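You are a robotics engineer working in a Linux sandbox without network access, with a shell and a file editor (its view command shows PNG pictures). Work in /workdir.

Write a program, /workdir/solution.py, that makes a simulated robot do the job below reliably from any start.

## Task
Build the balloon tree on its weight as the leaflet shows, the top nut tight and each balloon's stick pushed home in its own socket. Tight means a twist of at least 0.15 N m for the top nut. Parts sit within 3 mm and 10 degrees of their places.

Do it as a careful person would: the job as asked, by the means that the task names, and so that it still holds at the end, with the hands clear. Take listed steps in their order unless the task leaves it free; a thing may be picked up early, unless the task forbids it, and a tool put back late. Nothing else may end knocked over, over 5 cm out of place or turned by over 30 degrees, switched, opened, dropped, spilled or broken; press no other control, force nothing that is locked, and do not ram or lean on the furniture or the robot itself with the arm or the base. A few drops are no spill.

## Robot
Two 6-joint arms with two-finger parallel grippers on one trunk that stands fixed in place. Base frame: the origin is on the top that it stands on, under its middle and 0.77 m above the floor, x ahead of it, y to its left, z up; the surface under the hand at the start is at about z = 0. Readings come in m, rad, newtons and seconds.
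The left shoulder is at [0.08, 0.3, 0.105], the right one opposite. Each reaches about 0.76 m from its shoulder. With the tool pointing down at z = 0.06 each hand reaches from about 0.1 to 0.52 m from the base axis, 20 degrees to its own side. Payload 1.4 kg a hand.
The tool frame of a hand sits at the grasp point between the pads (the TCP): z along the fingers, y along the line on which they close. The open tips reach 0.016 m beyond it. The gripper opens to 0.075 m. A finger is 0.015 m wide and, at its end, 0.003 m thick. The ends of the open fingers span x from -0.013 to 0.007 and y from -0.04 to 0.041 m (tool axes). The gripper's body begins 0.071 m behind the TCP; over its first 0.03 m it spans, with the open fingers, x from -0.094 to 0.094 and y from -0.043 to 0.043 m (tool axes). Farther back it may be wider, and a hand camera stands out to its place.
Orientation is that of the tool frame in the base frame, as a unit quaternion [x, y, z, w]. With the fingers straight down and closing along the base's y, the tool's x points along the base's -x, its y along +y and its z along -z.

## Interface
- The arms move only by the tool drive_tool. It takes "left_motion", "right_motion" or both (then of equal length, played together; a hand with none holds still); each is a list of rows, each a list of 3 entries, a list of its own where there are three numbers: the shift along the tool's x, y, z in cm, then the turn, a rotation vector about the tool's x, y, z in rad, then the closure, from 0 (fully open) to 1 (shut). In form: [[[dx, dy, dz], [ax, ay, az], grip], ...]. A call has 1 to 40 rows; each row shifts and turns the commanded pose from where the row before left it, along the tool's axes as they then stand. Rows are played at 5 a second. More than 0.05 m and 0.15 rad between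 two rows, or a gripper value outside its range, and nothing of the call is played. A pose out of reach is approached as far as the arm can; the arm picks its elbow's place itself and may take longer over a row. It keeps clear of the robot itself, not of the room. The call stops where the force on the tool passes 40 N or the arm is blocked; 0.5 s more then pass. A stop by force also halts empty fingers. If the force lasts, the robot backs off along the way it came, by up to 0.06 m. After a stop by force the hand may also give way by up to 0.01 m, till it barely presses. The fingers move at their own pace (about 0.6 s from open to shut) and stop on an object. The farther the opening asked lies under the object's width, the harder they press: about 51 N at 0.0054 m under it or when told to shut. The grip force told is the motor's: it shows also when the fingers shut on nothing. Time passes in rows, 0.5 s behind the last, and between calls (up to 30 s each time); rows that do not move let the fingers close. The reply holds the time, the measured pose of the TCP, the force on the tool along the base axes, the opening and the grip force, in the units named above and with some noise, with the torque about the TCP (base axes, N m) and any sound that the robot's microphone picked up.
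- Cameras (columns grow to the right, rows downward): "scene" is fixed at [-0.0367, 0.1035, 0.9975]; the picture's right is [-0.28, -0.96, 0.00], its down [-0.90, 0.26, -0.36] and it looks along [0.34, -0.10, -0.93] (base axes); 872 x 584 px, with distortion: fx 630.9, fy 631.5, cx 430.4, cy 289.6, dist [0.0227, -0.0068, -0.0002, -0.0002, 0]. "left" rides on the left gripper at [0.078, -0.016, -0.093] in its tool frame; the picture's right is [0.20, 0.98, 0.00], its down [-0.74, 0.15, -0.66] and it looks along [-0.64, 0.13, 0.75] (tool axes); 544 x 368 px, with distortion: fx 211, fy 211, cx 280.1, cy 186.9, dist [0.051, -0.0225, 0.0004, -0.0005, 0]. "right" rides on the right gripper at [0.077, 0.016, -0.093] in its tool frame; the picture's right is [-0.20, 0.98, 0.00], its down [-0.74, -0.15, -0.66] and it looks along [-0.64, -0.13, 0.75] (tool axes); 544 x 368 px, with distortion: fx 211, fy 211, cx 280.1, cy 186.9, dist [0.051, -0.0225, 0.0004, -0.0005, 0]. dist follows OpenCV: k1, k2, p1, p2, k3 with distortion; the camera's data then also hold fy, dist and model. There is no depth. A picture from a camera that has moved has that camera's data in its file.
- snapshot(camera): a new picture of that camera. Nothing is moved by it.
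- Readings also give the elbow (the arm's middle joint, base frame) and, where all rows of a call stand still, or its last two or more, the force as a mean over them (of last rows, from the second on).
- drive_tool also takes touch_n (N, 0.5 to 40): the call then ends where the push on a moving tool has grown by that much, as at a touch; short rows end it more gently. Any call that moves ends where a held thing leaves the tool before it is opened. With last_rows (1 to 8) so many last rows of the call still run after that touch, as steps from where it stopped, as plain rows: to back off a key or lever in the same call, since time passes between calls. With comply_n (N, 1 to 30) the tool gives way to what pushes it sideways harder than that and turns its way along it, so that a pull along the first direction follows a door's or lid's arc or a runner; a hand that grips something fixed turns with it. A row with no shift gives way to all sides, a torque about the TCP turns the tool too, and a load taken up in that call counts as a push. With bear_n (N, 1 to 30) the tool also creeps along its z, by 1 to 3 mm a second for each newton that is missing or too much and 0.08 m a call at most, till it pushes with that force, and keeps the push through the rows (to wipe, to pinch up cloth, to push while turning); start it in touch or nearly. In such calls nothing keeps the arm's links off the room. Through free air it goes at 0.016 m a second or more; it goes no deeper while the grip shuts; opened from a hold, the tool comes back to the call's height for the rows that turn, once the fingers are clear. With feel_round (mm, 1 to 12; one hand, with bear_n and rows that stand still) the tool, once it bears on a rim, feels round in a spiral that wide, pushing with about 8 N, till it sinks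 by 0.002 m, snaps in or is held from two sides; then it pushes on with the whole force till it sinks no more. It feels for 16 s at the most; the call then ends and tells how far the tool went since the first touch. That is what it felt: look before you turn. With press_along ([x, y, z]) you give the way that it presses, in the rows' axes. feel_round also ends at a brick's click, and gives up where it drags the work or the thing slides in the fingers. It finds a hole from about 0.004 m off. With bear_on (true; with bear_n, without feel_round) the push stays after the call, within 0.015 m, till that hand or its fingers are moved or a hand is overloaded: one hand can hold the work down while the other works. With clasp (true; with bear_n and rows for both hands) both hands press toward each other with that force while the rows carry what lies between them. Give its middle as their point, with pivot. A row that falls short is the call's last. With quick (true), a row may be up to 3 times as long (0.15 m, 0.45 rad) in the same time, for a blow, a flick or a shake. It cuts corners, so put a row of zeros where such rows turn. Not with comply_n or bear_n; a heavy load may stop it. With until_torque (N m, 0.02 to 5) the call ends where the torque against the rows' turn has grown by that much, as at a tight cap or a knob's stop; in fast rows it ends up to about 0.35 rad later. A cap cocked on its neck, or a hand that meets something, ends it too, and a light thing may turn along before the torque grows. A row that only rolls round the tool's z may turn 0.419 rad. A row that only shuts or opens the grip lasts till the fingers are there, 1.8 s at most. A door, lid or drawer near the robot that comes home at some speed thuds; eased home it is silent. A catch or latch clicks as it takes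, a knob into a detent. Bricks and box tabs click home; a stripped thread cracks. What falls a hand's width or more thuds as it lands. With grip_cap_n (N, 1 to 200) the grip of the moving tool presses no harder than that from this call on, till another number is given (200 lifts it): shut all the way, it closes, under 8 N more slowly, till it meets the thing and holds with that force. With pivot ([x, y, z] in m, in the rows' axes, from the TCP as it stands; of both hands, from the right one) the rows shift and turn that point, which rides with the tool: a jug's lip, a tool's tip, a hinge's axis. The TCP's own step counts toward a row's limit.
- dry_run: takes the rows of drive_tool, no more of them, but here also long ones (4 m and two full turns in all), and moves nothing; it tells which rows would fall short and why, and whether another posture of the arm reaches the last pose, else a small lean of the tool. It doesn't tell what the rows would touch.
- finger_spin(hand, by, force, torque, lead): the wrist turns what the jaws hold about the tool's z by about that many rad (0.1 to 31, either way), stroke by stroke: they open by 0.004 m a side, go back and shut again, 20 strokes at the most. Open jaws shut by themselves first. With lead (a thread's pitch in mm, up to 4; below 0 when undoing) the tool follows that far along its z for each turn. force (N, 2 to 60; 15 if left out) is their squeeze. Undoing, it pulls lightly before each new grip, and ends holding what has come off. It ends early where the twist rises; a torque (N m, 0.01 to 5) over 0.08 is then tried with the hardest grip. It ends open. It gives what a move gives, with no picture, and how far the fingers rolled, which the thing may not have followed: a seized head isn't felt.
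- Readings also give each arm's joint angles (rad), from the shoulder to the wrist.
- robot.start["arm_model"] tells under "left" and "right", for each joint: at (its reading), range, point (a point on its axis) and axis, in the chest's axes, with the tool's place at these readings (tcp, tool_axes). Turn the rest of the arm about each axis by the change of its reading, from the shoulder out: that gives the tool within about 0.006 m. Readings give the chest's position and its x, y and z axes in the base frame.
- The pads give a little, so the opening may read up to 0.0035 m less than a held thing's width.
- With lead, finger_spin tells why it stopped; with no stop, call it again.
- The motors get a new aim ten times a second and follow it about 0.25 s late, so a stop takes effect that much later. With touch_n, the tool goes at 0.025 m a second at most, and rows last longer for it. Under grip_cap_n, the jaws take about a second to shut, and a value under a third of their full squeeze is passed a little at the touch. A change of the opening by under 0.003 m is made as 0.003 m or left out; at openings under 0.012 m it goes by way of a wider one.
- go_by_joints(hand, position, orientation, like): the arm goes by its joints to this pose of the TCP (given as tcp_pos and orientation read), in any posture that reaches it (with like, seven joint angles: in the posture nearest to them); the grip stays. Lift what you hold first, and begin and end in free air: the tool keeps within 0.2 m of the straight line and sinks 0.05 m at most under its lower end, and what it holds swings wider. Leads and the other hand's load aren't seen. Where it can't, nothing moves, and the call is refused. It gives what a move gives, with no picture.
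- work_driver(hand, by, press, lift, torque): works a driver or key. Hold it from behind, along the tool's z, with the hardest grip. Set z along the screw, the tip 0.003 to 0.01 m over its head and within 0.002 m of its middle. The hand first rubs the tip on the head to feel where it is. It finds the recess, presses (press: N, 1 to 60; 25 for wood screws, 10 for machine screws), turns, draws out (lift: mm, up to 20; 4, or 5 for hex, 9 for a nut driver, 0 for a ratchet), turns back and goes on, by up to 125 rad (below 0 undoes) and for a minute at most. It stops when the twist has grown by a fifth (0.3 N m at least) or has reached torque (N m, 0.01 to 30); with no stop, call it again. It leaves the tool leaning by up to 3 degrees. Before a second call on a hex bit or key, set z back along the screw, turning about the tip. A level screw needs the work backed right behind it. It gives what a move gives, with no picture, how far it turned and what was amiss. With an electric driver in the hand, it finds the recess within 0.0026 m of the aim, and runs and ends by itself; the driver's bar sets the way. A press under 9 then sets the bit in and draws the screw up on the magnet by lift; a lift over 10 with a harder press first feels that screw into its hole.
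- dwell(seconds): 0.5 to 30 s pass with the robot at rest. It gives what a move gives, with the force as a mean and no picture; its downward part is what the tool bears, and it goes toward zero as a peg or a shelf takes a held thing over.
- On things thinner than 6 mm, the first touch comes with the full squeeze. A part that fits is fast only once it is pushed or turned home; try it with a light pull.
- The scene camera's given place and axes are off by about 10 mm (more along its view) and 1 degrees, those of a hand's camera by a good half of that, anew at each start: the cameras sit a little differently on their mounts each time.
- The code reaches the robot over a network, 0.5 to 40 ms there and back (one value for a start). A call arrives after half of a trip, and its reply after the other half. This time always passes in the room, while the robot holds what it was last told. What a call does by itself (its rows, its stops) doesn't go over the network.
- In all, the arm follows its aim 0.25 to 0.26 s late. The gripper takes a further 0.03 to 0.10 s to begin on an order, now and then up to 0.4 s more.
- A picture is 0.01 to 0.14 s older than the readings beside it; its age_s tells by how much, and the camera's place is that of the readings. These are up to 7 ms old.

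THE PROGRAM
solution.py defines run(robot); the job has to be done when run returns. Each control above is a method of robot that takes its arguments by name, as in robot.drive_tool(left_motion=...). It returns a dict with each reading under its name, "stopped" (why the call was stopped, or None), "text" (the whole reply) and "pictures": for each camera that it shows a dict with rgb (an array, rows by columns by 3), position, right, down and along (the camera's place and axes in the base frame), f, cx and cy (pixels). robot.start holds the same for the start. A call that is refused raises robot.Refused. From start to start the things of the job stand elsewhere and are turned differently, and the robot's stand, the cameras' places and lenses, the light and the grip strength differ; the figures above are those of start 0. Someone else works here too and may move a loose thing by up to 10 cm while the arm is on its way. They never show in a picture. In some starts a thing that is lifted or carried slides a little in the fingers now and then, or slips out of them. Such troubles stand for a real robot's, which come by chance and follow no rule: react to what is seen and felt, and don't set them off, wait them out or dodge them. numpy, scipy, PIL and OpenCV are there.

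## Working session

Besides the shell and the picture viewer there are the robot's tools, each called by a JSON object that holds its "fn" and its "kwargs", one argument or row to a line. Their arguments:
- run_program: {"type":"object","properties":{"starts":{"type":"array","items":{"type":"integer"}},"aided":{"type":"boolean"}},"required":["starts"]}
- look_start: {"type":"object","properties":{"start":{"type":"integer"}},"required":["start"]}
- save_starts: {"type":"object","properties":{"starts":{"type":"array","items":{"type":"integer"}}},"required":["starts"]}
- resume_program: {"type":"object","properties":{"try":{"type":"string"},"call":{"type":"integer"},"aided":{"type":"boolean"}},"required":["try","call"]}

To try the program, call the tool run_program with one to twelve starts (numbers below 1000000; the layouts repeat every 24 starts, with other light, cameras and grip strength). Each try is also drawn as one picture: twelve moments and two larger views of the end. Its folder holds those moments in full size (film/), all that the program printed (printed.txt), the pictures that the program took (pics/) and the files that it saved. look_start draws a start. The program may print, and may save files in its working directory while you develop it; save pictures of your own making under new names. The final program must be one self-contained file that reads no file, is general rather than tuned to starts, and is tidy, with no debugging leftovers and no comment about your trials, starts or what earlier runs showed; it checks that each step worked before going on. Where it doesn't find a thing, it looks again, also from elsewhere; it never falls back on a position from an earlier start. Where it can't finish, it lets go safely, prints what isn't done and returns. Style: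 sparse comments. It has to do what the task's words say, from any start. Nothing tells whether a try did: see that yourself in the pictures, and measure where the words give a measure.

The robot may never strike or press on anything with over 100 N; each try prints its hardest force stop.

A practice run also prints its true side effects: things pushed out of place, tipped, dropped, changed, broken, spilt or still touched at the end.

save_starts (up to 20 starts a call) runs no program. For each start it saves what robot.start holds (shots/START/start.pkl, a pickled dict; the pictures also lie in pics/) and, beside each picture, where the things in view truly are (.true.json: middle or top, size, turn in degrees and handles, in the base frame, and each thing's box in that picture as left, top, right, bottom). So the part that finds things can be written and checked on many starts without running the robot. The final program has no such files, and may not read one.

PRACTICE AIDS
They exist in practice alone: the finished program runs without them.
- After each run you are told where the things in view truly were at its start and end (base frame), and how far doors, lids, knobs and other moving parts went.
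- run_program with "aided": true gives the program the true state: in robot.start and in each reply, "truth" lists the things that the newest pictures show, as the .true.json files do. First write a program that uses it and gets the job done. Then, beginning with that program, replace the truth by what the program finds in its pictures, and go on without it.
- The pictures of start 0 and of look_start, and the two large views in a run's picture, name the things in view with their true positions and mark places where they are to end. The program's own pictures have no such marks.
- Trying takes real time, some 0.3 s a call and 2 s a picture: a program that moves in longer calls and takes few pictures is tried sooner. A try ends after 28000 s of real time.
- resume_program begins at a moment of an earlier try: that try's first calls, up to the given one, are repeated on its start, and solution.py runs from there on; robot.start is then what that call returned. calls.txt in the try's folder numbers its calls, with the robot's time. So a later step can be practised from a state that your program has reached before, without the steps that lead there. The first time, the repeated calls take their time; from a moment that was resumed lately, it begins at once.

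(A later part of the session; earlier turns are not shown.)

```bash
cd /workdir; cat src/a_geom.py src/c_models.py src/e_world.py
```

```text
import time
from itertools import islice

import cv2
import numpy as np
from scipy import ndimage, optimize
from scipy.spatial import ConvexHull
from scipy.spatial.transform import Rotation

PI = np.pi
EX, EY, EZ = np.eye(3)


# ---------------------------------------------------------------- geometry

def unit(v):
    v = np.asarray(v, float)
    return v / np.maximum(np.linalg.norm(v, axis=-1, keepdims=True), 1e-12)


def norm(v):
    return np.linalg.norm(v, axis=-1)


def wrap(a, period=2 * PI):
    return (a + period / 2) % period - period / 2


def axis_turn(k, a):
    a = np.asarray(a, float)
    R = np.zeros(a.shape + (3, 3))
    i, j = (k + 1) % 3, (k + 2) % 3
    R[..., k, k] = 1
    R[..., i, i] = R[..., j, j] = np.cos(a)
    R[..., j, i] = np.sin(a)
    R[..., i, j] = -R[..., j, i]
    return R


def rx(a):
    return axis_turn(0, a)


def ry(a):
    return axis_turn(1, a)


def rz(a):
    return axis_turn(2, a)


def rexp(v):
    return cv2.Rodrigues(np.asarray(v, float).reshape(3, 1))[0]


def rlog(R):
    return Rotation.from_matrix(R).as_rotvec()


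def pose(R=None, p=(0, 0, 0)):
    R = np.eye(3) if R is None else np.asarray(R, float)
    p = np.asarray(p, float)
    T = np.zeros(np.broadcast_shapes(R.shape[:-2], p.shape[:-1]) + (4, 4))
    T[..., :3, :3], T[..., :3, 3], T[..., 3, 3] = R, p, 1
    return T


def inv(T):
    Rt = np.swapaxes(T[..., :3, :3], -1, -2)
    return pose(Rt, -(Rt @ T[..., :3, 3:])[..., 0])


def apply(T, P):
    return np.asarray(P, float) @ np.swapaxes(T[..., :3, :3], -1, -2) + (
        T[..., None, :3, 3] if T.ndim > 2 else T[:3, 3])


def shifted(T, d):
    return pose(None, d) @ T


def twist(x):
    return pose(rexp(x[3:]), x[:3])


def untwist(T):
    return np.r_[T[:3, 3], rlog(T[:3, :3])]


def frame(z, x):
    z = unit(z)
    y = unit(np.cross(z, x))
    return np.stack([np.cross(y, z), y, np.broadcast_to(z, y.shape)], -1)


def swing(a, b):
    """The shortest rotation that takes direction a to direction b."""
    n = np.cross(unit(a), unit(b))
    return rexp(unit(n) * np.arctan2(norm(n), unit(a) @ unit(b)))


def angle(a, b):
    return np.arccos(np.clip(np.sum(unit(a) * unit(b), -1), -1, 1))


def heading(v):
    return np.arctan2(v[..., 1], v[..., 0])


def blend(A, B, s):
    w = rlog(A[:3, :3].T @ B[:3, :3])
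    return pose(A[:3, :3] @ rexp(w * s), A[:3, 3] + s * (B[:3, 3] - A[:3, 3]))


# ---------------------------------------------------------------- arm kinematics

BASE = np.array([0.06, -0.3, 0.105])
UPPER, FOREARM, WRIST = 0.264, np.array([-0.06, 0, 0.245]), 0.074
TCP = np.array([0.044, 0, 0.1663])
Q_LOW = np.array([-2.583, -1.536, 0.035, -1.536, 0.035, -2.059])
Q_HIGH = np.array([3.019, 2.059, 3.054, 1.536, 3.107, 2.059])
MIRROR = np.diag([1., -1, 1, 1])


def mirrored(hand, T):
    return MIRROR @ T @ MIRROR if hand == 'left' else T


def links(hand, q):
    """Frames of the six links; the last one is the tool's."""
    q = np.asarray(q, float)
    R1 = rz(q[..., 0])
    R2 = R1 @ ry(q[..., 1])
    R3 = R2 @ ry(q[..., 2])
    R4 = R3 @ ry(q[..., 3])
    R5 = R4 @ rx(q[..., 4] - PI / 2)
    R6 = R5 @ rz(q[..., 5])
    p2 = BASE + 0.02 * R1[..., 0]
    p3 = p2 + UPPER * R2[..., 2]
    p4 = p3 + R3 @ FOREARM
    p5 = p4 + WRIST * R4[..., 2]
    chain = zip((R1, R2, R3, R4, R5, R6), (BASE, p2, p3, p4, p5, p5 + R6 @ TCP))
    return [mirrored(hand, pose(R, p)) for R, p in chain]


def fk(hand, q):
    return links(hand, q)[5]


def ik(hand, T):
    """Joint angles for tool poses, and whether these lie within the arm's length."""
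    T = mirrored(hand, T)
    R = T[..., :3, :3]
    w = T[..., :3, 3] - R @ TCP - BASE
    q1 = heading(w)
    L = rz(-q1) @ R
    side = -np.arcsin(np.clip(L[..., 1, 2], -1, 1))
    pitch = wrap(np.arctan2(L[..., 0, 2], L[..., 2, 2]) - 2) + 2
    M = rx(-side) @ ry(-pitch) @ L
    q6 = np.arctan2(M[..., 1, 0], M[..., 0, 0])
    r = np.hypot(w[..., 0], w[..., 1]) - 0.02 - WRIST * np.sin(pitch)
    z = w[..., 2] - WRIST * np.cos(pitch)
    fore = norm(FOREARM)
    c = (r * r + z * z - UPPER ** 2 - fore ** 2) / (2 * UPPER * fore)
    bend = np.arccos(np.clip(c, -1, 1))
    q2 = np.arctan2(r, z) - np.arctan2(fore * np.sin(bend), UPPER + fore * np.cos(bend))
    q3 = bend + np.arctan2(-FOREARM[0], FOREARM[2])
    q = np.stack([q1, q2, q3, pitch - q2 - q3, side + PI / 2, q6], -1)
    return q, np.abs(c) < 1


def jacobian(hand, q):
    """Shift and turn of the tool (base axes) for each joint."""
    T = fk(hand, np.vstack([q, q + 1e-5 * np.eye(6)]))
    turn = Rotation.from_matrix(T[1:, :3, :3] @ T[0, :3, :3].T).as_rotvec()
    return np.hstack([T[1:, :3, 3] - T[0, :3, 3], turn]).T / 1e-5


def ring_probes(shape, x, y):
    for s in np.linspace(-0.9, 0.9, 6):
        for k in (1, -1):
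            shape.probe([[k * (x + 0.02), s * y, 0], [s * x, k * (y + 0.02), 0]], EZ, 'wood')


def slab_shape(x, y, z):
    s = Shape(0.008).solid(brick((-x, x), (-y, y), (0, z)), 'grey', probes=0)
    s.probe(brick(np.linspace(-1, 1, 6) * (x - 0.008), np.linspace(-1, 1, 6) * (y - 0.008), [z]), EZ, 'grey')
    ring_probes(s, x, y)
    return s.done(2)


def leaflet_shape():
    side = ((-0.0965, 0), (0.054, 0.265), (0.057, 0.265), (-0.0935, 0))
    s = Shape(0.008).solid([[x, y, z] for x in (-0.21, 0.21) for y, z in side], 'white', 1e-3, False, probes=0)
    s.solid([[x, y, z] for x in (-0.2, 0.2) for y, z in ((-0.09, 0), (0.0965, 0), (0.056, 0.26))])
    for x in np.linspace(-0.2, 0.2, 9):
        s.probe([[x, -0.0965 + 0.568 * z, z] for z in (0.006, 0.02, 0.06)], -EY, 'white')
        s.probe([[x, -0.105, 0], [x, -0.125, 0]], EZ, 'wood')
    s.probe(brick((-0.24, -0.222, 0.222, 0.24), (-0.09, -0.07), [0]), EZ, 'wood')
    return s.done(1)


DECK, SHOULDER, ROD_TOP = 0.035, 0.116, 0.1276
BOW_HOLE = np.array([0, -0.048, DECK])


def weight_shape():
    s = Shape(0.005).solid(brick((-0.065, 0.065), (-0.07, 0.07), (0, DECK)), 'navy', probes=0)
    for x, side in ((0.0438, 1), (0.0565, -1), (-0.0438, -1), (-0.0565, 1)):
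        s.outline([[x, -side * 0.07, DECK], [x, side * 0.07, DECK]], EZ, 'gold', False)
    rows = np.linspace(-0.062, 0.062, 7)
    s.probe(brick((-0.034, -0.015, 0.015, 0.034), rows, [DECK]), EZ, 'navy')
    s.probe(brick((-0.05, 0.05), rows, [DECK]), EZ, 'gold')
    ring_probes(s, 0.065, 0.07)
    s.step = 0.002
    s.outline(circle(0.0035, 0, 12)[::-1] + BOW_HOLE, EZ, 'any')
    s.solid(np.vstack([square(0.0049, DECK - 0.001), square(0.0049, SHOULDER)]), 'any', probes=0)
    return s.solid(drum(0.004, SHOULDER - 0.001, 0.004, ROD_TOP, 12), 'any', 3e-4, probes=0).done(1)


SLEEVE, HUB, NUT = 0.0233, 0.0177, 0.034


def sleeve_shape():
    s = Shape(0.002).solid(drum(0.011, -SLEEVE / 2, 0.011, SLEEVE / 2), 'gold', probes=24)
    for turn in (0, PI):
        s.outline(circle(0.0075, SLEEVE / 2), EZ, 'gold', at=pose(rx(turn)))
    return s.done(0)


def socket_poses(azimuths, tilt, radius, z):
    return [pose(rz(np.radians(a))) @ pose(ry(np.radians(tilt)), [radius, 0, z]) for a in azimuths]


SOCKETS = {'hub4': socket_poses((45, 135, 225, 315), 50, 0.03175, 0.0216),
           'hub2': socket_poses((0, 180), 32, 0.0314, 0.0208)}


def hub_shape(sockets):
    s = Shape(0.002).solid(drum(0.014, 0, 0.014, HUB), 'white')
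    s.outline(square(0.00515, HUB), EZ, 'white')
    s.outline(square(0.00515, 0), EZ, 'white', at=pose(rx(PI)))
    for at in sockets:
        s.solid(drum(0.0071, -0.021, 0.0071, 0, 16), 'white', at=at, probes=10)
        s.outline(circle(0.0033, 0, 12), EZ, 'white', at=at)
    return s.done(len(sockets))


def nut_shape():
    s = Shape(0.002).solid(drum(0.0127, -NUT / 2, 0.0127, NUT / 2), 'rose', 2e-4, probes=24)
    s.outline(circle(0.0032, NUT / 2, 12), EZ, 'rose')
    return s.outline(circle(0.0042, NUT / 2, 12), EZ, 'rose', at=pose(rx(PI))).done(0)


PEG = 0.0125


def bow_shape():
    s = Shape(0.002).solid(np.vstack([square(0.014, 0), square(0.014, 0.0015)]), 'white', probes=0)
    s.probe(square(0.0115, 0), -EZ, 'white')
    s.solid(drum(0.003, -PEG, 0.003, 0.001, 12), 'white', probes=0).probe([[0, 0, -0.011], [0, 0, -0.006]], -EZ, 'white')
    rings = ((0.015, 0.002), (0.02, 0.005), (0.019, 0.01), (0.0145, 0.019), (0.0065, 0.026))
    return s.solid(np.vstack([circle(r, z, 16) for r, z in rings]), 'red', 15e-4, False, probes=30).done(4)


HEART = np.array([[0, 69], [13, 80], [36, 103], [40.5, 112], [41, 124], [34, 133], [21, 138.5], [7, 134], [0, 122]]) / 1000
BELLY = {'pink': 0.108, 'purple': 0.108, 'teal': 0.105, 'star': 0.093}
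STICK = 0.0525


def inflated(seam, apex):
    rings = [np.insert(apex + (np.array(seam) - apex) * np.cos(a), 1, 0.016 * np.sin(a), axis=1)
             for a in np.radians([0, 30, -30, 60, -60, 85, -85])]
    return np.vstack(rings)


def balloon_shape(kind):
    s = Shape(0.002)
    s.solid(np.vstack([circle(0.0018, 0, 12), drum(0.003, 0.001, 0.003, STICK + 0.001, 12)]), 'white', 1e-4, False, probes=0)
    s.solid(np.vstack([circle(0.003, STICK, 12), drum(0.008, 0.061, 0.008, 0.07, 12)]), 'white', 3e-4, False, probes=0)
    s.probe(brick([0], [0], np.linspace(0.024, 0.064, 14)), 0 * EZ, 'white')
    s.step, apex = 0.004, np.array([0, BELLY[kind]])
    if kind == 'teal':
        lobes = [circle(0.04, 0, 20)[:, :2] + apex]
    elif kind == 'star':
        a = np.arange(10) * PI / 5
        rim = np.c_[np.sin(a), np.cos(a)] * np.tile([0.0415, 0.0258], 5)[:, None] + apex
        lobes = [[rim[k - 1], rim[k], rim[k + 1], apex] for k in range(0, 10, 2)]
    else:
        lobes = [HEART, HEART * [-1, 1]]
    for seam in lobes:
        s.solid(inflated(seam, apex), 'gold' if kind == 'star' else kind, 1e-3, False, probes=40 // len(lobes))
    return s.done(2)


def finger_shape():
    """The finger on the tool's +y side, with its pad in the plane y = 0."""
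    cuts = [np.array([[xp, 0, z], [xp, yp, z], [xm, 0, z], [xm, ym, z]]) / 1000 for z, xp, yp, xm, ym in (
        (15, 6, 2.8, -4.4, 2.8), (12, 6.8, 2.8, -7.6, 3), (-3, 6.8, 4.8, -20, 4), (-22, 6.8, 10.5, -33, 5),
        (-46, 6.8, 21, -50, 8), (-63, 13, 24, -80, 12))]
    s = Shape(0.003)
    for k in range(5):
        s.solid(np.vstack(cuts[k:k + 2]), 'grey' if k < 4 else None, 15e-5, False)
    return s.done()


def limb(*solids):
    s = Shape(1)
    for points in solids:
        s.solid(points)
    return s.done()


def axle(radius, half, centre=(0, 0, 0)):
    return apply(pose(rx(PI / 2), centre), drum(radius, -half, radius, half, 8))


BALLOONS = tuple(BELLY)
SHAPES = {'weight': weight_shape(), 'block': slab_shape(0.115, 0.125, 0.022), 'board': slab_shape(0.085, 0.115, 0.018),
          'leaflet': leaflet_shape(), 'sleeve': sleeve_shape(), 'nut': nut_shape(), 'bow': bow_shape(),
          **{kind: hub_shape(at) for kind, at in SOCKETS.items()}, **{kind: balloon_shape(kind) for kind in BALLOONS}}
FINGER = finger_shape()
PALM = limb(brick((-0.094, 0.012), (-0.048, 0.048), (-0.09, -0.063)))
LINKS = [limb(drum(0.05, -0.105, 0.05, -0.04, 8), axle(0.042, 0.05, (0.02, 0, 0))),
         limb(brick((-0.03, 0.03), (-0.036, 0.036), (0, 0.264)), axle(0.04, 0.048, (0, 0, 0.264))),
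         limb(brick((-0.09, 0.03), (-0.048, 0.048), (-0.03, 0.06)), brick((-0.087, -0.033), (-0.03, 0.03), (0.05, 0.245))),
         limb(axle(0.032, 0.036), brick((-0.092, -0.03), (-0.031, 0.031), (0, 0.105))),
         limb(drum(0.032, -0.03, 0.032, 0.04, 8)),
         limb(drum(0.032, -0.13, 0.032, -0.08, 8) - [0.044, 0, 0], brick((-0.02, 0.1), (-0.022, 0.022), (-0.135, -0.09)))]


# ---------------------------------------------------------------- estimate of robot and things

LINK_MASS = ((0, (0, 0, 0)), (1.3, (0, 0, 0.14)), (1.0, (-0.055, 0, 0.125)), (0.45, (-0.05, 0, 0.05)),
             (0.35, (0, 0, 0.005)), (0.65, (-0.035, 0, -0.08)))
JOINT_AXIS = (2, 1, 1, 1, 0, 2)
FLEX = np.array([0.0006, 0.0014, 0.005, 0.014, 0.013])
BACKLASH = np.array([0.0036, 0.0006, 0.0005, 0.0007, 0.0017, 0.002])


def joint_twists(hand, frames):
    axes = np.array([F[:3, k] for F, k in zip(frames, JOINT_AXIS)])
    if hand == 'left':
        axes *= np.array([-1, 1, 1, 1, -1, -1])[:, None]
    points = np.array([F[:3, 3] for F in frames[:5] + frames[4:5]])
    return np.vstack([np.cross(points, axes).T, axes.T])


def gravity_torque(hand, q):
    frames = links(hand, q)
    loads = [np.r_[0, 0, -9.81 * m, np.cross(apply(F, c), [0, 0, -9.81 * m])] for F, (m, c) in zip(frames, LINK_MASS)]
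    return np.sum(np.cumsum(loads[::-1], 0)[::-1] * joint_twists(hand, frames).T, 1)


def finger_poses(tool, gap):
    return [tool @ side @ pose(None, [0, gap / 2, 0]) for side in (np.eye(4), MIRROR)]


class Stance:
    """One arm's readings: joint angles, the way each joint last went, and the opening."""

    def __init__(self, hand, q, way, gap):
        self.q, self.way, self.gap = np.array(q), np.array(way), gap
        self.terms = np.hstack([np.eye(6), np.eye(6), np.diag(gravity_torque(hand, q))[:, 1:], -np.diag(way)])


class Thing:
    def __init__(self, kind, T, at):
        self.kind, self.shape, self.T, self.at = kind, SHAPES[kind], T, at
        self.parent, self.seen, self.agreement, self.sure = None, 0, 0, False


class World:
    """A Gaussian estimate of the arms' errors, the cameras' places and the things' poses."""

    DRIFT = 0.001
    PLAY = 0.0006

    def __init__(self, start):
        self.cov, self.things = np.zeros((0, 0)), []
        self.mount, self.mount_at, self.error, self.error_at, self.foot, self.foot_at = {}, {}, {}, {}, {}, {}
        for hand in HANDS:
            tool = pose(Rotation.from_quat(start[hand + '_orientation']).as_matrix(), start[hand + '_tcp_pos'])
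            self.mount[hand] = inv(tool) @ camera_pose(start['pictures'][hand])
            self.mount_at[hand] = self.grow([0.0045] * 3 + [0.007] * 3)
            self.error[hand] = np.r_[np.zeros(12), FLEX, BACKLASH]
            self.error_at[hand] = self.grow(np.r_[[0.022] * 6, [0] * 6, 0.7 * FLEX, 0.4 * BACKLASH])
            self.foot[hand] = links(hand, np.zeros(6))[0] @ pose(ry(-0.019))
            self.foot_at[hand] = self.grow([0.008, 0.004, 0.003, 0.005, 0.012, 0.002])
        self.mount['scene'] = camera_pose(start['pictures']['scene'])
        self.mount_at['scene'] = self.grow([0.01, 0.01, 0.02] + [0.02] * 3)

    def grow(self, sigma):
        n = len(self.cov)
        self.cov = np.pad(self.cov, (0, len(sigma)))
        self.cov[n:, n:] = np.diag(np.square(sigma))
        return slice(n, len(self.cov))

    def add(self, kind, T, sigma):
        self.things.append(Thing(kind, T, self.grow(sigma)))
        return self.things[-1]

    def reset(self, thing, parent, T, cov):
        """Forget what was known of the thing's pose."""
        thing.parent, thing.T = parent, T
        self.cov[thing.at, :] = self.cov[:, thing.at] = 0
        self.cov[thing.at, thing.at] = cov

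    def loosen(self, thing, cov):
        self.cov[thing.at, thing.at] += cov

    def wander(self, hand, distance):
        """The part of an arm's error that no model catches changes as the posture does."""
        keep, at = np.exp(-distance ** 2), np.arange(6, 12) + self.error_at[hand].start
        self.error[hand][6:12] *= keep
        self.cov[at] *= keep
        self.cov[:, at] *= keep
        self.cov[at, at] += self.DRIFT ** 2 * (1 - keep ** 2)

    def stand(self, hand):
        """Takes poses from the arm's own frame to where they truly are."""
        return self.foot[hand] @ mirrored(hand, pose(None, -BASE))

    def true_q(self, hand, stance):
        return stance.q + stance.terms @ self.error[hand]

    def frames(self, stances, slack=np.zeros(12)):
        """Link frames of both arms, and how the tools move with the unknowns (the last 12 are play)."""
        out = {None: ([np.eye(4)], np.zeros((6, len(self.cov) + 12)))}
        for k, hand in enumerate(HANDS):
            frames = list(self.stand(hand) @ links(hand, self.true_q(hand, stances[hand]) + slack[6 * k:6 * k + 6]))
            A = np.zeros((6, len(self.cov) + 12))
            A[:, self.foot_at[hand]] = adjoint(self.foot[hand])
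            J = joint_twists(hand, frames)
            A[:, self.error_at[hand]] = J @ stances[hand].terms
            A[:, len(self.cov) + 6 * k:][:, :6] = J
            out[hand] = frames, A
        return out

    def locate(self, thing, frames):
        if isinstance(thing.parent, Thing):
            P, A = self.locate(thing.parent, frames)
        else:
            P, A = frames[thing.parent][0][-1], frames[thing.parent][1]
        T, A = P @ thing.T, A.copy()
        A[:, thing.at] += adjoint(T)
        return T, A

    def attach(self, thing, parent, stances):
        """Let the thing ride on a hand or on another thing from now on (None: it stays put)."""
        frames, n = self.frames(stances), len(self.cov)
        T, before = self.locate(thing, frames)
        thing.parent, thing.T = parent, np.eye(4)
        thing.T = inv(self.locate(thing, frames)[0]) @ T
        F = np.eye(n)
        F[thing.at] += (adjoint(inv(T)) @ (before - self.locate(thing, frames)[1]))[:, :n]
        self.cov = F @ self.cov @ F.T

    def aim(self, shot):
        frames = self.frames(shot.stance, shot.slack)
        (*_, tool), A = frames[shot.camera if shot.camera in HANDS else None]
        shot.C, A = tool @ self.mount[shot.camera], A.copy()
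        A[:, self.mount_at[shot.camera]] += adjoint(shot.C)
        shot.bodies, shot.fingers = [], []
        for hand in HANDS:
            arm = frames[hand][0]
            pads = finger_poses(arm[5], shot.stance[hand].gap)
            shot.bodies += [(FINGER, T) for T in pads] + [(PALM, arm[5])]
            shot.bodies += list(zip(LINKS, arm))[:5 if hand == shot.camera else 6]
            if hand == shot.camera:
                shot.fingers = pads
        return frames, A

    def memo(self):
        return self.cov.copy(), dict(self.mount), dict(self.error), dict(self.foot), [thing.T for thing in self.things]

    def recall(self, memo):
        self.cov, self.mount, self.error, self.foot = (part.copy() for part in memo[:4])
        for thing, T in zip(self.things, memo[4]):
            thing.T = T

    def nudge(self, dx):
        for camera, at in self.mount_at.items():
            self.mount[camera] = self.mount[camera] @ twist(dx[at])
        for hand, at in self.error_at.items():
            self.error[hand] = self.error[hand] + dx[at]
            self.foot[hand] = self.foot[hand] @ twist(dx[self.foot_at[hand]])
        for thing in self.things:
            thing.T = thing.T @ twist(dx[thing.at])

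    def absorb(self, shots, things, play=PLAY, rounds=7, fingers=False, reach=36):
        """Fit the estimate to the edges of the things in the shots."""
        n = len(self.cov)
        x, cov, play_cov = np.zeros(n), self.cov, np.eye(12) * play ** 2
        edges, first = {}, {}
        for shot in shots:
            shot.slack = np.zeros(12)
        for turn in range(rounds):
            H, b, backs = np.zeros((n, n)), np.zeros(n), []
            for shot in shots:
                frames, camera = self.aim(shot)
                placed = {thing: self.locate(thing, frames) for thing in self.things}
                targets = [(thing, thing.shape) + placed[thing] for thing in things]
                if fingers:
                    targets += [(k, FINGER, T, frames[shot.camera][1]) for k, T in enumerate(shot.fingers)]
                Hs, bs = np.zeros((n + 12, n + 12)), np.zeros(n + 12)
                for key, shape, T, A in targets:
                    if turn % 3 == 0:
                        bodies = shot.bodies + [(other.shape, at[0]) for other, at in placed.items()]
                        edges[shot, key] = Edges(shot, shape, T, [body for body in bodies if body[1] is not T])
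                    e = edges[shot, key]
                    if e.count < 6:
                        continue
                    A = A - camera
                    e.place(T)
                    if (shot, key) not in first:
                        first[shot, key] = A[:, :n] @ self.cov @ A[:, :n].T + A[:, n:] @ play_cov @ A[:, n:].T
                    spread = np.sqrt(np.sum(e.W @ first[shot, key] * e.W, 1))
                    e.search(1.5 + np.minimum(3 * spread, reach) * max(0, 1 - turn / (rounds - 1.5)) ** 2)
                    H6, b6 = e.equations(T)
                    Hs += A.T @ H6 @ A
                    bs += A.T @ b6
                K = np.linalg.inv(Hs[n:, n:] + np.eye(12) / play ** 2)
                rest = bs[n:] - shot.slack / play ** 2
                H += Hs[:n, :n] - Hs[:n, n:] @ K @ Hs[n:, :n]
                b += bs[:n] - Hs[:n, n:] @ K @ rest
                backs.append((K @ rest, K @ Hs[n:, :n]))
            cov = np.linalg.solve(np.eye(n) + self.cov @ H, self.cov)
            dx = cov @ (b + H @ x) - x
            x += dx
            self.nudge(dx)
            for shot, (own, linked) in zip(shots, backs):
                shot.slack = shot.slack + own - linked @ dx
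        self.cov = (cov + cov.T) / 2
        for shot in shots:
            self.aim(shot)
        return {key: e for key, e in edges.items() if e.count >= 6}
```

```bash
cd /workdir; cat src/f_find.py src/g_room.py
```

```text
# ---------------------------------------------------------------- finding things

RNG = np.random.default_rng(0)
BODY_PAINT = {'purple': 'purple', 'teal': 'teal', 'pink': 'pink', 'star': 'gold', 'bow': 'red', 'nut': 'rose',
              'hub4': 'white', 'hub2': 'white', 'sleeve': 'gold'}
NEEDED = {'purple': 2, 'teal': 2, 'pink': 2, 'star': 1, 'bow': 1, 'nut': 1, 'hub4': 1, 'hub2': 1, 'sleeve': 2}
RESTING = {'sleeve': (0, 90), 'nut': (0, 90), 'bow': (0, 39, 129, 180), 'hub2': (0, 90, 180), 'hub4': (0, 180)}
SUNK = {'bow': 0, **dict.fromkeys(BALLOONS, 0.018)}
LOOSE, SEATED = np.repeat([0.006, 0.24], 3), np.array([0.006, 0.006, 0.001, 0.03, 0.03, 0.24])
EVIDENCE = np.concatenate([PAINT_TABLE + 0.4 * np.clip(1 - PAINT_TABLE - GROUND, 0, 1), [1 - GROUND]])


def heart_of(kind):
    return np.array([0, 0, BELLY.get(kind, {'bow': 0.011, 'hub4': 0.011, 'hub2': 0.011}.get(kind, 0))])


def floor_height(P, supports):
    height = np.zeros(P.shape[:-1])
    for shape, T in supports:
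        top = shape.solids[0][3].max(0)
        inside = (np.abs((P - T[:3, 3]) @ T[:3, :2]) < top[:2] - 0.002).all(-1)
        height = np.maximum(height, inside * top[2])
    return height


def colour_score(shape, Ts, shots, supports=None):
    """How well the colours in the shots agree with the shape standing at each of the poses."""
    P = apply(Ts, shape.probes[:, :3])
    N = shape.probes[:, 3:6] @ np.swapaxes(Ts[:, :3, :3], 1, 2)
    paint = shape.probes[:, 6].astype(int)
    total, count = 0, 0
    for shot in shots:
        codes = shot.look_up(P)
        facing = np.sum(N * (shot.C[:3, 3] - Ts[:, None, :3, 3]), -1) >= 0
        seen = (codes >= 0) * np.where(facing, 1, 0.5)
        total = total + EVIDENCE[np.where(facing, paint, -1), codes] * seen
        count = count + seen
    score = ((total + 0.3) / (count + 1)).mean(1)
    if supports is not None:
        above = (P[..., 2] - floor_height(P, supports)).min(1)
        score -= np.minimum(10 * np.maximum(-above, 0), 0.3) + np.minimum(4 * np.maximum(above - 0.008, 0), 0.15)
    return score


def differ(kind, A, B, shift=0.008, turn=0.35):
    """Whether two poses of a thing are really different, given its symmetry."""
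    D, fold = inv(A) @ B, SHAPES[kind].fold
    if kind == 'sleeve' and D[2, 2] < 0:
        D = D @ pose(rx(PI))
    spin = abs(wrap(heading(swing(D[:3, 2], EZ) @ D[:3, 0]), 2 * PI / fold)) if fold else 0
    return norm(apply(D, heart_of(kind)) - heart_of(kind)) > shift or max(angle(D[:3, 2], EZ), spin) > turn


def best_distinct(kind, Ts, score, n, **apart):
    chosen = []
    for i in np.argsort(-score)[:25 * n]:
        if len(chosen) < n and all(differ(kind, Ts[j], Ts[i], **apart) for j in chosen):
            chosen.append(i)
    return Ts[chosen], score[chosen]


def climb(kind, seeds, shots, steps, supports=None, chains=8, rounds=9):
    """Improve the best of the seed poses by random steps (shifts and turns along the base's axes)."""
    shape, heart = SHAPES[kind], heart_of(kind)
    Ts, score = best_distinct(kind, seeds, colour_score(shape, seeds, shots, supports), chains, turn=0.5)
    for k in range(rounds):
        x = RNG.normal(size=(len(Ts) * 24, 6)) * steps * 0.8 ** k * (RNG.random((len(Ts) * 24, 6)) < 0.6)
        old = np.repeat(Ts, 24, 0)
        R = Rotation.from_rotvec(x[:, 3:]).as_matrix() @ old[:, :3, :3]
        trial = pose(R, old[:, :3, 3] + (old[:, :3, :3] - R) @ heart + x[:, :3])
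        tried = colour_score(shape, trial, shots, supports).reshape(-1, 24)
        better = tried.max(1) > score
        Ts[better] = trial[np.arange(len(Ts)) * 24 + tried.argmax(1)][better]
        score = np.maximum(score, tried.max(1))
    return best_distinct(kind, Ts, score, chains)


def find_standing(kind, shots, xs, ys, yaws):
    """The pose of something that stands flat on the table."""
    grid = brick(xs, ys, yaws)
    seeds = pose(rz(grid[:, 2]), grid * [1, 1, 0])
    Ts, score = climb(kind, seeds, shots, [0.015, 0.015, 0, 0, 0, 0.15], chains=3, rounds=10)
    return Ts[0], score[0]


def doubt(kind, T, sigma):
    """Covariance of a pose in its own axes, from spreads along the base's axes about the thing's heart."""
    A = adjoint(pose(T[:3, :3].T, heart_of(kind)))
    return A @ np.diag(np.square(sigma)) @ A.T


def settle(kind, T, shots, others, sigma):
    """Fit one pose to the edges; gives the pose and how well the edges agree."""
    shape, prior = SHAPES[kind], doubt(kind, T, sigma)
    x, rounds = np.zeros(6), 7
    for turn in range(rounds):
        if turn % 3 == 0:
            edges = [e for e in (Edges(shot, shape, T, shot.bodies + others) for shot in shots) if e.count > 5]
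        H, b, A = np.zeros((6, 6)), np.zeros(6), adjoint(T)
        for e in edges:
            e.place(T)
            e.search(1.8 + 0.0045 * e.scale * max(0, 1 - turn / 5) ** 2)
            H6, b6 = e.equations(T, 4e-4)
            H, b = H + A.T @ H6 @ A, b + A.T @ b6
        dx = np.linalg.solve(np.eye(6) + prior @ H, prior) @ (b + H @ x) - x
        x, T = x + dx, T @ twist(dx)
    return T, agreement(edges)


def agreement(edges):
    return sum(e.agreement() * e.count for e in edges) / (sum(e.count for e in edges) + 20)


def clearest(shots, point, n):
    """The shots that show a place best, from different sides."""
    near = point + 0.012 * np.vstack([np.zeros(3), np.eye(3), -np.eye(3)])
    worth = {s: np.mean(s.look_up(near) >= 0) * s.f[0] / max(norm(s.C[:3, 3] - point), 0.1) for s in shots}
    chosen = []
    while len(chosen) < n and worth and max(worth.values()) > 0:
        chosen.append(max(worth, key=worth.get))
        del worth[chosen[-1]]
        for s in worth:
            worth[s] *= min(1, 0.6 + angle(s.C[:3, 3] - point, chosen[-1].C[:3, 3] - point))
    return chosen


def attitudes(kind):
    yaws = np.arange(24) * PI / 12
    if kind in BALLOONS:
        lying = [rx(pitch) @ rz(roll) for pitch in (1.2, 1.55, 1.85) for roll in (-0.7, -0.3, 0, 0.3, 0.7)]
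        return np.concatenate([rz(yaws[:12])] + [rz(yaws) @ R for R in lying])
    spins = np.arange(3) * 2 * PI / 3 / SHAPES[kind].fold if SHAPES[kind].fold else [0]
    return np.concatenate([rz(yaws) @ rx(tilt) @ rz(spin) for tilt in np.linspace(0, PI, 7) for spin in spins])


def at_rest(kind, point, supports):
    """The poses in which a part stays on the top under the point, or stands in a hole of it."""
    turns, floor, found = rz(np.arange(24) * PI / 12), floor_height(point, supports), []
    for tilt in RESTING.get(kind, ()):
        R = np.concatenate([turns @ rx(np.radians(tilt)) @ rz(spin) for spin in ((0, PI / 4) if kind == 'bow' else (0,))])
        p = point - R @ heart_of(kind)
        p[:, 2] = floor - (R @ SHAPES[kind].corners.T)[:, 2].min(1)
        found += list(pose(R, p))
    if kind in SUNK and floor > 0:
        found += list(pose(turns[:12], [point[0], point[1], floor - SUNK[kind]]))
    return np.array(found)


def fit_at(kind, point, shots, others, supports, extra=()):
    """Poses that a thing of this kind might have near the point, best first: (worth, pose, spreads)."""
    views = clearest(shots, point, 6)
    if not views:
        return []
    R = attitudes(kind)
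    seeds = np.concatenate([pose(R, point - R @ heart_of(kind)), np.reshape(extra, (-1, 4, 4))])
    step = 0.008 if kind in BALLOONS else 0.005
    tries = [(climb(kind, seeds, views, [step] * 3 + [0.25] * 3, supports), LOOSE, 0)]
    resting = at_rest(kind, point, supports)
    if len(resting):
        tries.append((climb(kind, resting, views, [step, step, 0, 0, 0, 0.25]), SEATED, 0.13))
    found = []
    for (Ts, score), sigma, bonus in tries:
        for T in Ts[score > max(score[0] - 0.1, 0.45)][:4]:
            T, agree = settle(kind, T, views[:5], others, sigma)
            colour = colour_score(SHAPES[kind], T[None], views, None if bonus else supports)[0]
            if agree > 0.17:
                found.append((agree + colour + bonus, T, sigma))
    return sorted(found, key=lambda f: -f[0])


class Ballot:
    """Where in a region the shots agree on a colour."""

    def __init__(self, shots, low, high, cell=0.007):
        axes = [np.arange(a, b, cell) for a, b in zip(low, high)] + [np.array([0.012, 0.028, 0.045, 0.1])]
        self.P, self.shots, self.cell = np.stack(np.meshgrid(*axes, indexing='ij'), -1), shots, cell
        self.pixels = []
        for shot in shots:
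            uv, _, inside = shot.project(self.P.reshape(-1, 3))
            self.pixels.append((np.flatnonzero(inside), (uv[inside] + 0.5).astype(np.int32) @ [1, shot.size[0]]))

    def peaks(self, kind, n):
        total, count = np.zeros((2, self.P.size // 3))
        for shot, (i, pixel) in zip(self.shots, self.pixels):
            codes = shot.codes.ravel()[pixel]
            total[i] += PAINT[BODY_PAINT[kind]][codes] * (codes >= 0)
            count[i] += codes >= 0
        blur = (0.012 if kind in BALLOONS else 0.005) / self.cell
        votes = ndimage.gaussian_filter((total / (count + 1)).reshape(self.P.shape[:3]), (blur, blur, 0))
        wide = int(9 * blur) + 7
        votes -= np.maximum(ndimage.grey_opening(votes, (wide, 1, 1)), ndimage.grey_opening(votes, (1, wide, 1)))
        if kind not in BALLOONS:
            votes[..., -1] = 0
        out = []
        while len(out) < n and votes.max() > 0.15:
            out.append(self.P[np.unravel_index(votes.argmax(), votes.shape)])
            votes[norm((self.P - out[-1])[..., :2]) < (0.05 if kind in BALLOONS else 0.022)] = 0
        return out


def find_parts(wanted, shots, known, supports, low=(0.05, -0.58), high=(0.62, 0.75)):
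    """Look for parts that aren't among the known bodies; gives (kind, worth, pose, spreads) for each."""
    ballot, known, found = Ballot(shots, low, high), list(known), []
    for shot in shots:
        shot.blank([body for body in known if not any(body[1] is T for _, T in supports)], afresh=True)
    for kind, n in wanted.items():
        options = []
        for point in ballot.peaks(kind, n + 8):
            options += fit_at(kind, point, shots, known, supports)[:1]
            sure = [T for worth, T, _ in options if worth > 1.25]
            if sum(all(differ(kind, A, B, 0.02, 9) for B in sure[:k]) for k, A in enumerate(sure)) >= n:
                break
        for worth, T, sigma in sorted(options, key=lambda f: -f[0]):
            heart = apply(T, heart_of(kind))[None]
            free = all(shape.distance(apply(inv(B), heart))[0] > 0.005 for shape, B in known)
            if n and free and worth > 0.9:
                n -= 1
                found.append((kind, worth, T, sigma))
                known.append((SHAPES[kind], T))
                for shot in shots:
                    shot.blank(known[-1:])
    return found


def balance(shots, slabs):
    """Take each camera's colour cast out, going by the grey boards."""
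    gains = {}
    for camera in {shot.camera for shot in shots}:
        greys = [BOARD_TINT[None] * 0.3]
        for shot in (s for s in shots if s.camera == camera):
            uv, _, inside = shot.project(np.vstack([apply(t.T, t.shape.probes[:36, :3]) for t in slabs]))
            rgb = shot.colours(uv[inside])
            greys.append(rgb[(PAINT['grey'][colour_code(rgb)] > 0.3) & (rgb[:, 1] > 0.17)])
        greys = np.vstack(greys)
        gains[camera] = np.float32(np.clip(BOARD_TINT / np.median(greys / greys[:, 1:2], 0), 0.87, 1.15) / 255)
    for shot in shots:
        shot.gain = gains[shot.camera]
    return gains


def hole_darkness(T, shots):
    P = apply(T, np.vstack([np.zeros(3), circle(0.007, 0, 8)]) + BOW_HOLE)
    dips = [0]
    for shot in shots:
        uv, depth, inside = shot.project(P)
        if inside.all() and not shot.hidden(P[:1], shot.bodies)[0]:
            light = shot.colours(uv).sum(1) + 0.03
            dips.append(np.clip(1 - light[0] / np.median(light[1:]), 0, 1) * min(1, shot.f[0] / depth[0] / 1000))
    return sum(dips)


def socket_side(T, shots, bodies):
    """Positive if the nut's socket is on the +z end of the pose: its hole is grey inside, the threaded one dark red."""
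    vote = 0
    for shot in shots:
        end = np.sign((shot.C[:3, 3] - T[:3, 3]) @ T[:3, 2])
        z = end * NUT / 2
        core, face = (apply(T, np.vstack([circle(r, z, 12) for r in radii])) for radii in ((0.0007, 0.0016), (0.0065, 0.009)))
        sight = shot.C[:3, 3] - core.mean(0)
        worth = end * unit(sight) @ T[:3, 2] * (0.15 / max(norm(sight), 0.12)) ** 3
        if worth > 0.25 and shot.project(face)[2].all() and not shot.hidden(np.vstack([core, face[:12]]), shot.bodies + bodies).any():
            (r0, g0, _), (r1, g1, _) = (np.median(shot.colours(shot.project(P)[0]), 0) for P in (core, face))
            vote += end * worth * np.clip(0.85 - (r0 - g0) / (r0 + g0 + 0.04) * (r1 + g1 + 0.04) / max(r1 - g1, 0.03), -0.6, 0.6)
    return vote


def changed(before, after):
    """Whether something besides the robot has moved between two pictures of the scene camera."""
    a, b = (cv2.GaussianBlur(shot.rgb * shot.gain, (0, 0), 1.5) for shot in (before, after))
    robot = cv2.dilate(((before.codes < 0) | (after.codes < 0)).astype(np.uint8), np.ones((45, 45)))
    moved = (np.abs(a - b * a.mean() / b.mean()).max(2) > 0.12) & (robot == 0)
    return ndimage.binary_opening(moved, np.ones((4, 4))).sum() > 40


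def read_table(world, shots):
    """Calibrate arms and cameras on the boards and the weight, and add these and the leaflet to the world."""
    for shot in shots:
        world.aim(shot)
        shot.blank([], afresh=True)
    square_on = -PI / 2 + np.linspace(-0.3, 0.3, 4)
    xs = np.arange(0.2, 0.45, 0.03)
    for kind, ys, yaws in (('block', np.arange(0.1, 0.42, 0.03), square_on), ('board', np.arange(-0.38, -0.05, 0.03), square_on),
                           ('weight', np.arange(-0.18, 0.19, 0.03), np.arange(8) * PI / 8)):
        world.add(kind, find_standing(kind, shots, xs, ys, yaws)[0], [0.012, 0.012, 0, 0, 0, 0.06])
    block, board, weight = world.things
    cov = world.cov
    for reach, rounds in ((36, 11), (14, 7), (6, 6)):
        world.cov = cov
        world.absorb(shots, world.things, 0.001, rounds, True, reach)
    if hole_darkness(weight.T @ pose(rz(PI)), shots) > hole_darkness(weight.T, shots):
        weight.T = weight.T @ pose(rz(PI))
    gains = balance(shots, (block, board))
    for shot in shots:
        shot.blank([(weight.shape, weight.T)], afresh=True)
    T, _ = find_standing('leaflet', shots, np.arange(0.56, 0.76, 0.03), np.arange(-0.3, 0.2, 0.05), square_on)
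    world.add('leaflet', T, [0.015, 0.008, 0, 0, 0, 0.04])
    return gains


# ---------------------------------------------------------------- keeping clear of things

def beads(a, b, n, radius):
    return np.c_[np.linspace(a, b, n), np.full(n, radius)]


def finger_beads():
    cuts = [(0.016, -0.005, 0.003), (0.011, -0.009, 0.003), (0.006, -0.013, 0.0037), (0, -0.018, 0.0045), (-0.006, -0.023, 0.006),
            (-0.013, -0.028, 0.008), (-0.021, -0.033, 0.0105), (-0.03, -0.04, 0.014), (-0.04, -0.047, 0.019), (-0.05, -0.058, 0.022)]
    out = []
    for z, back, thick in cuts:
        r = min(thick, 0.008) / 2
        out.append(beads([0.007 - r, r, min(z, 0.016 - r)], [back + 0.002, r, min(z, 0.016 - r)], 2 + int(-back / 0.014), r))
        if thick > 0.01:
            out.append([[0.007 - r, thick - r, z, r], [back / 2, thick * 0.7 - r, z, r]])
    return np.vstack(out)


FINGER_BEADS = finger_beads()
HAND_BEADS = np.vstack([beads([x, -0.048, -0.076], [x, 0.048, -0.076], 5, 0.014) for x in (0.002, -0.025, -0.055, -0.082)]
                       + [beads([-0.044, 0, -0.105], [-0.044, 0, -0.166], 3, 0.036)])
CAMERA_BEADS = np.vstack([beads([0.01, 0.005, -0.125], [0.062, 0.014, -0.108], 4, 0.011), [[0.084, 0.017, -0.101, 0.019]]])
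LINK_BEADS = {1: beads([0, 0, 0.07], [0, 0, 0.264], 5, 0.046),
              2: np.vstack([beads([-0.06, 0, 0.07], [-0.06, 0, 0.21], 4, 0.038), [[-0.055, 0, 0.01, 0.052]]]),
              3: np.vstack([[[0, 0, 0, 0.04]], beads([-0.06, 0, 0.025], [-0.06, 0, 0.074], 2, 0.038)])}
FIXTURES = [(limb(drum(0.055, 0, 0.055, 0.09, 8) + [0.03, 0, 0], drum(0.03, 0, 0.03, 0.7, 8) + [0.01, 0, 0]), np.eye(4)),
            (limb(brick((-0.1, 0.7), (-0.95, -0.63), (0, 0.4))), np.eye(4)),
            (limb(brick((0.72, 1), (-1, 1), (0, 1))), np.eye(4))] + [
            (limb(brick((0.02, 0.1), (y - 0.102, y + 0.102), (0, 0.02))), np.eye(4)) for y in (-0.3, 0.3)]


def shape_beads(shape):
    if not hasattr(shape, 'beads'):
        P = np.array(spread_out(np.vstack([shape.corners, shape.P]), 70))
        shape.beads = np.c_[P, np.zeros(len(P))]
    return shape.beads


def tool_beads(hand, gap, load=None):
    """Spheres (x, y, z, radius) that fill the hand and its load, in the tool's frame."""
    finger = FINGER_BEADS + [0, gap / 2, 0, 0]
    parts = [finger, finger * [1, -1, 1, 1], HAND_BEADS, CAMERA_BEADS * [1, -1 if hand == 'left' else 1, 1, 1]]
    if load is not None:
        shape, T = load
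        parts.append(np.c_[apply(T, shape_beads(shape)[:, :3]), shape_beads(shape)[:, 3]])
    return np.vstack(parts)


def hand_bodies(tool, gap):
    return [(FINGER, T) for T in finger_poses(tool, gap)] + [(PALM, tool), (LINKS[5], tool)]


def arm_bodies(frames, gap):
    return hand_bodies(frames[5], gap) + list(zip(LINKS[:5], frames))


def clearance_of(P, radius, bodies, table=True):
    """The least distance from each set of spheres to the bodies and the table."""
    flat = P.reshape(-1, 3)
    d = np.minimum(flat[:, 2], FAR) if table else np.full(len(flat), FAR)
    low, high = flat.min(0), flat.max(0)
    for shape, T in bodies:
        corners = apply(T, shape.corners)
        a, b = corners.min(0) - FAR, corners.max(0) + FAR
        if (a < high).all() and (b > low).all():
            i = np.flatnonzero((flat[:, 1] > a[1]) & (flat[:, 1] < b[1]) & (flat[:, 0] > a[0]) & (flat[:, 0] < b[0]) & (flat[:, 2] < b[2]))
            d[i] = np.minimum(d[i], shape.distance((flat[i] - T[:3, 3]) @ T[:3, :3]))
    return np.minimum((np.where(d < FAR - 1e-6, d, 1).reshape(P.shape[:-1]) - radius).min(-1), 0.06)


def posture_margin(q):
    """How far (rad, roughly) joint readings are from the joints' ends and from folding the arm onto itself."""
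    reach = 0.02 + UPPER * np.sin(q[..., 1]) + (ry(q[..., 1] + q[..., 2]) @ FOREARM)[..., 0] + WRIST * np.sin(q[..., 1:4].sum(-1))
    ends = np.minimum(q - Q_LOW, Q_HIGH - q).min(-1)
    return np.min([ends, 4 * (reach - 0.11), 2.6 - q[..., 2], q[..., 2] - 0.5, 1.35 - np.abs(q[..., 4] - PI / 2)], 0)


class Room:
    """The obstacles for one arm; joint angles here are the true ones, not the readings."""

    def __init__(self, hand, world, bodies, gap, load=None):
        self.hand, self.stand, self.bodies = hand, world.stand(hand), bodies + FIXTURES
        self.offset, self.beads = world.error[hand][:6], tool_beads(hand, gap, load)

    def margin(self, q):
        return posture_margin(q - self.offset)

    def solve(self, T):
        q, within = ik(self.hand, inv(self.stand) @ T)
        return q, np.where(within, self.margin(q), -1)

    def tool(self, q):
        return self.stand @ fk(self.hand, q)

    def clearance(self, q, beads=None):
        q, beads = np.atleast_2d(q), self.beads if beads is None else beads
        if not len(q):
            return np.zeros(0)
        frames = [self.stand @ F for F in links(self.hand, q)]
        hand = apply(frames[5], beads[:, :3])
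        P = np.concatenate([hand] + [apply(frames[k], b[:, :3]) for k, b in LINK_BEADS.items()], 1)
        radius = np.concatenate([beads[:, 3]] + [b[:, 3] + 0.004 for b in LINK_BEADS.values()])
        own = clearance_of((hand - frames[1][:, None, :3, 3]) @ frames[1][:, :3, :3], beads[:, 3], [(LINKS[1], np.eye(4))], False)
        base = (norm(hand[..., :2] - frames[0][:, None, :2, 3]) - beads[:, 3]).min(1) - 0.06
        return np.min([clearance_of(P, radius, self.bodies), own - 0.01, base], 0)

    def apart(self, q, other, other_q):
        """The least distance between this arm's links and any part of another arm."""
        frames = other.stand @ links(other.hand, other_q)
        P = np.vstack([apply(frames[5], other.beads[:, :3])] + [apply(frames[k], b[:, :3]) for k, b in LINK_BEADS.items()])
        radius = np.concatenate([other.beads[:, 3]] + [b[:, 3] for b in LINK_BEADS.values()])
        return clearance_of(P, radius, list(zip(LINKS[:5], self.stand @ links(self.hand, q))), False)

    def passable(self, a, b, ends, margin):
        """Whether the straight way in joint space is free; near the ends of the trip it may be as tight as they are."""
        q = np.linspace(a, b, int(np.abs(b - a).max() / 0.04) + 2)
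        need = np.full(len(q), margin)
        room = np.full(len(q), 0.06)
        for end, clear in ends:
            away = np.abs(q - end).max(1)
            need = np.minimum(need, clear - 0.002 + 0.04 * away)
            room = np.minimum(room, self.margin(end) - 0.02 + 0.3 * away)
        if (self.margin(q) < room).any():
            return False
        return all((self.clearance(q[k]) >= need[k]).all() for k in (slice(2, None, 5), slice(None)))

    def route(self, start, goal, margin=0.02):
        """Waypoints from start to goal (two trees grown toward each other), or None."""
        ends = list(zip((start, goal), self.clearance([start, goal])))

        def free(a, b):
            return self.passable(a, b, ends, margin)

        if free(start, goal):
            return [start, goal]
        trees = [[[start]], [[goal]]]
        for k in range(260):
            mine, other = trees[k % 2], trees[1 - k % 2]
            if k < 24:
                root = mine[0][0]
                lift = shifted(self.tool(root), RNG.normal(size=3) * 0.025 + [0, 0, 0.05]) @ twist(RNG.normal(size=6) * [0, 0, 0.02, 0.1, 0.15, 0.1] - [0, 0, 0.02, 0, 0.1, 0])
                aim = self.solve(lift)[0]
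            else:
                aim = start + RNG.random(6) * (goal - start) + RNG.normal(size=6) * [0.3, 0.3, 0.4, 0.4, 0.4, 0.5] - [0, 0.15, 0.15, 0, 0, 0]
            path = min(mine, key=lambda p: norm(p[-1] - aim))
            aim = path[-1] + (aim - path[-1]) * min(1, 0.7 / norm(aim - path[-1]))
            if self.margin(aim) < 0.06 or not free(path[-1], aim):
                continue
            mine.append(path + [aim])
            for back in sorted(other, key=lambda p: norm(p[-1] - aim))[:2]:
                if free(aim, back[-1]):
                    way = (mine[-1] + back[::-1])[::-1 if k % 2 else 1]
                    short = [0]
                    while short[-1] < len(way) - 1:
                        short.append(next(j for j in range(len(way) - 1, short[-1], -1) if j == short[-1] + 1 or free(way[short[-1]], way[j])))
                    return [way[j] for j in short]
        return None
```

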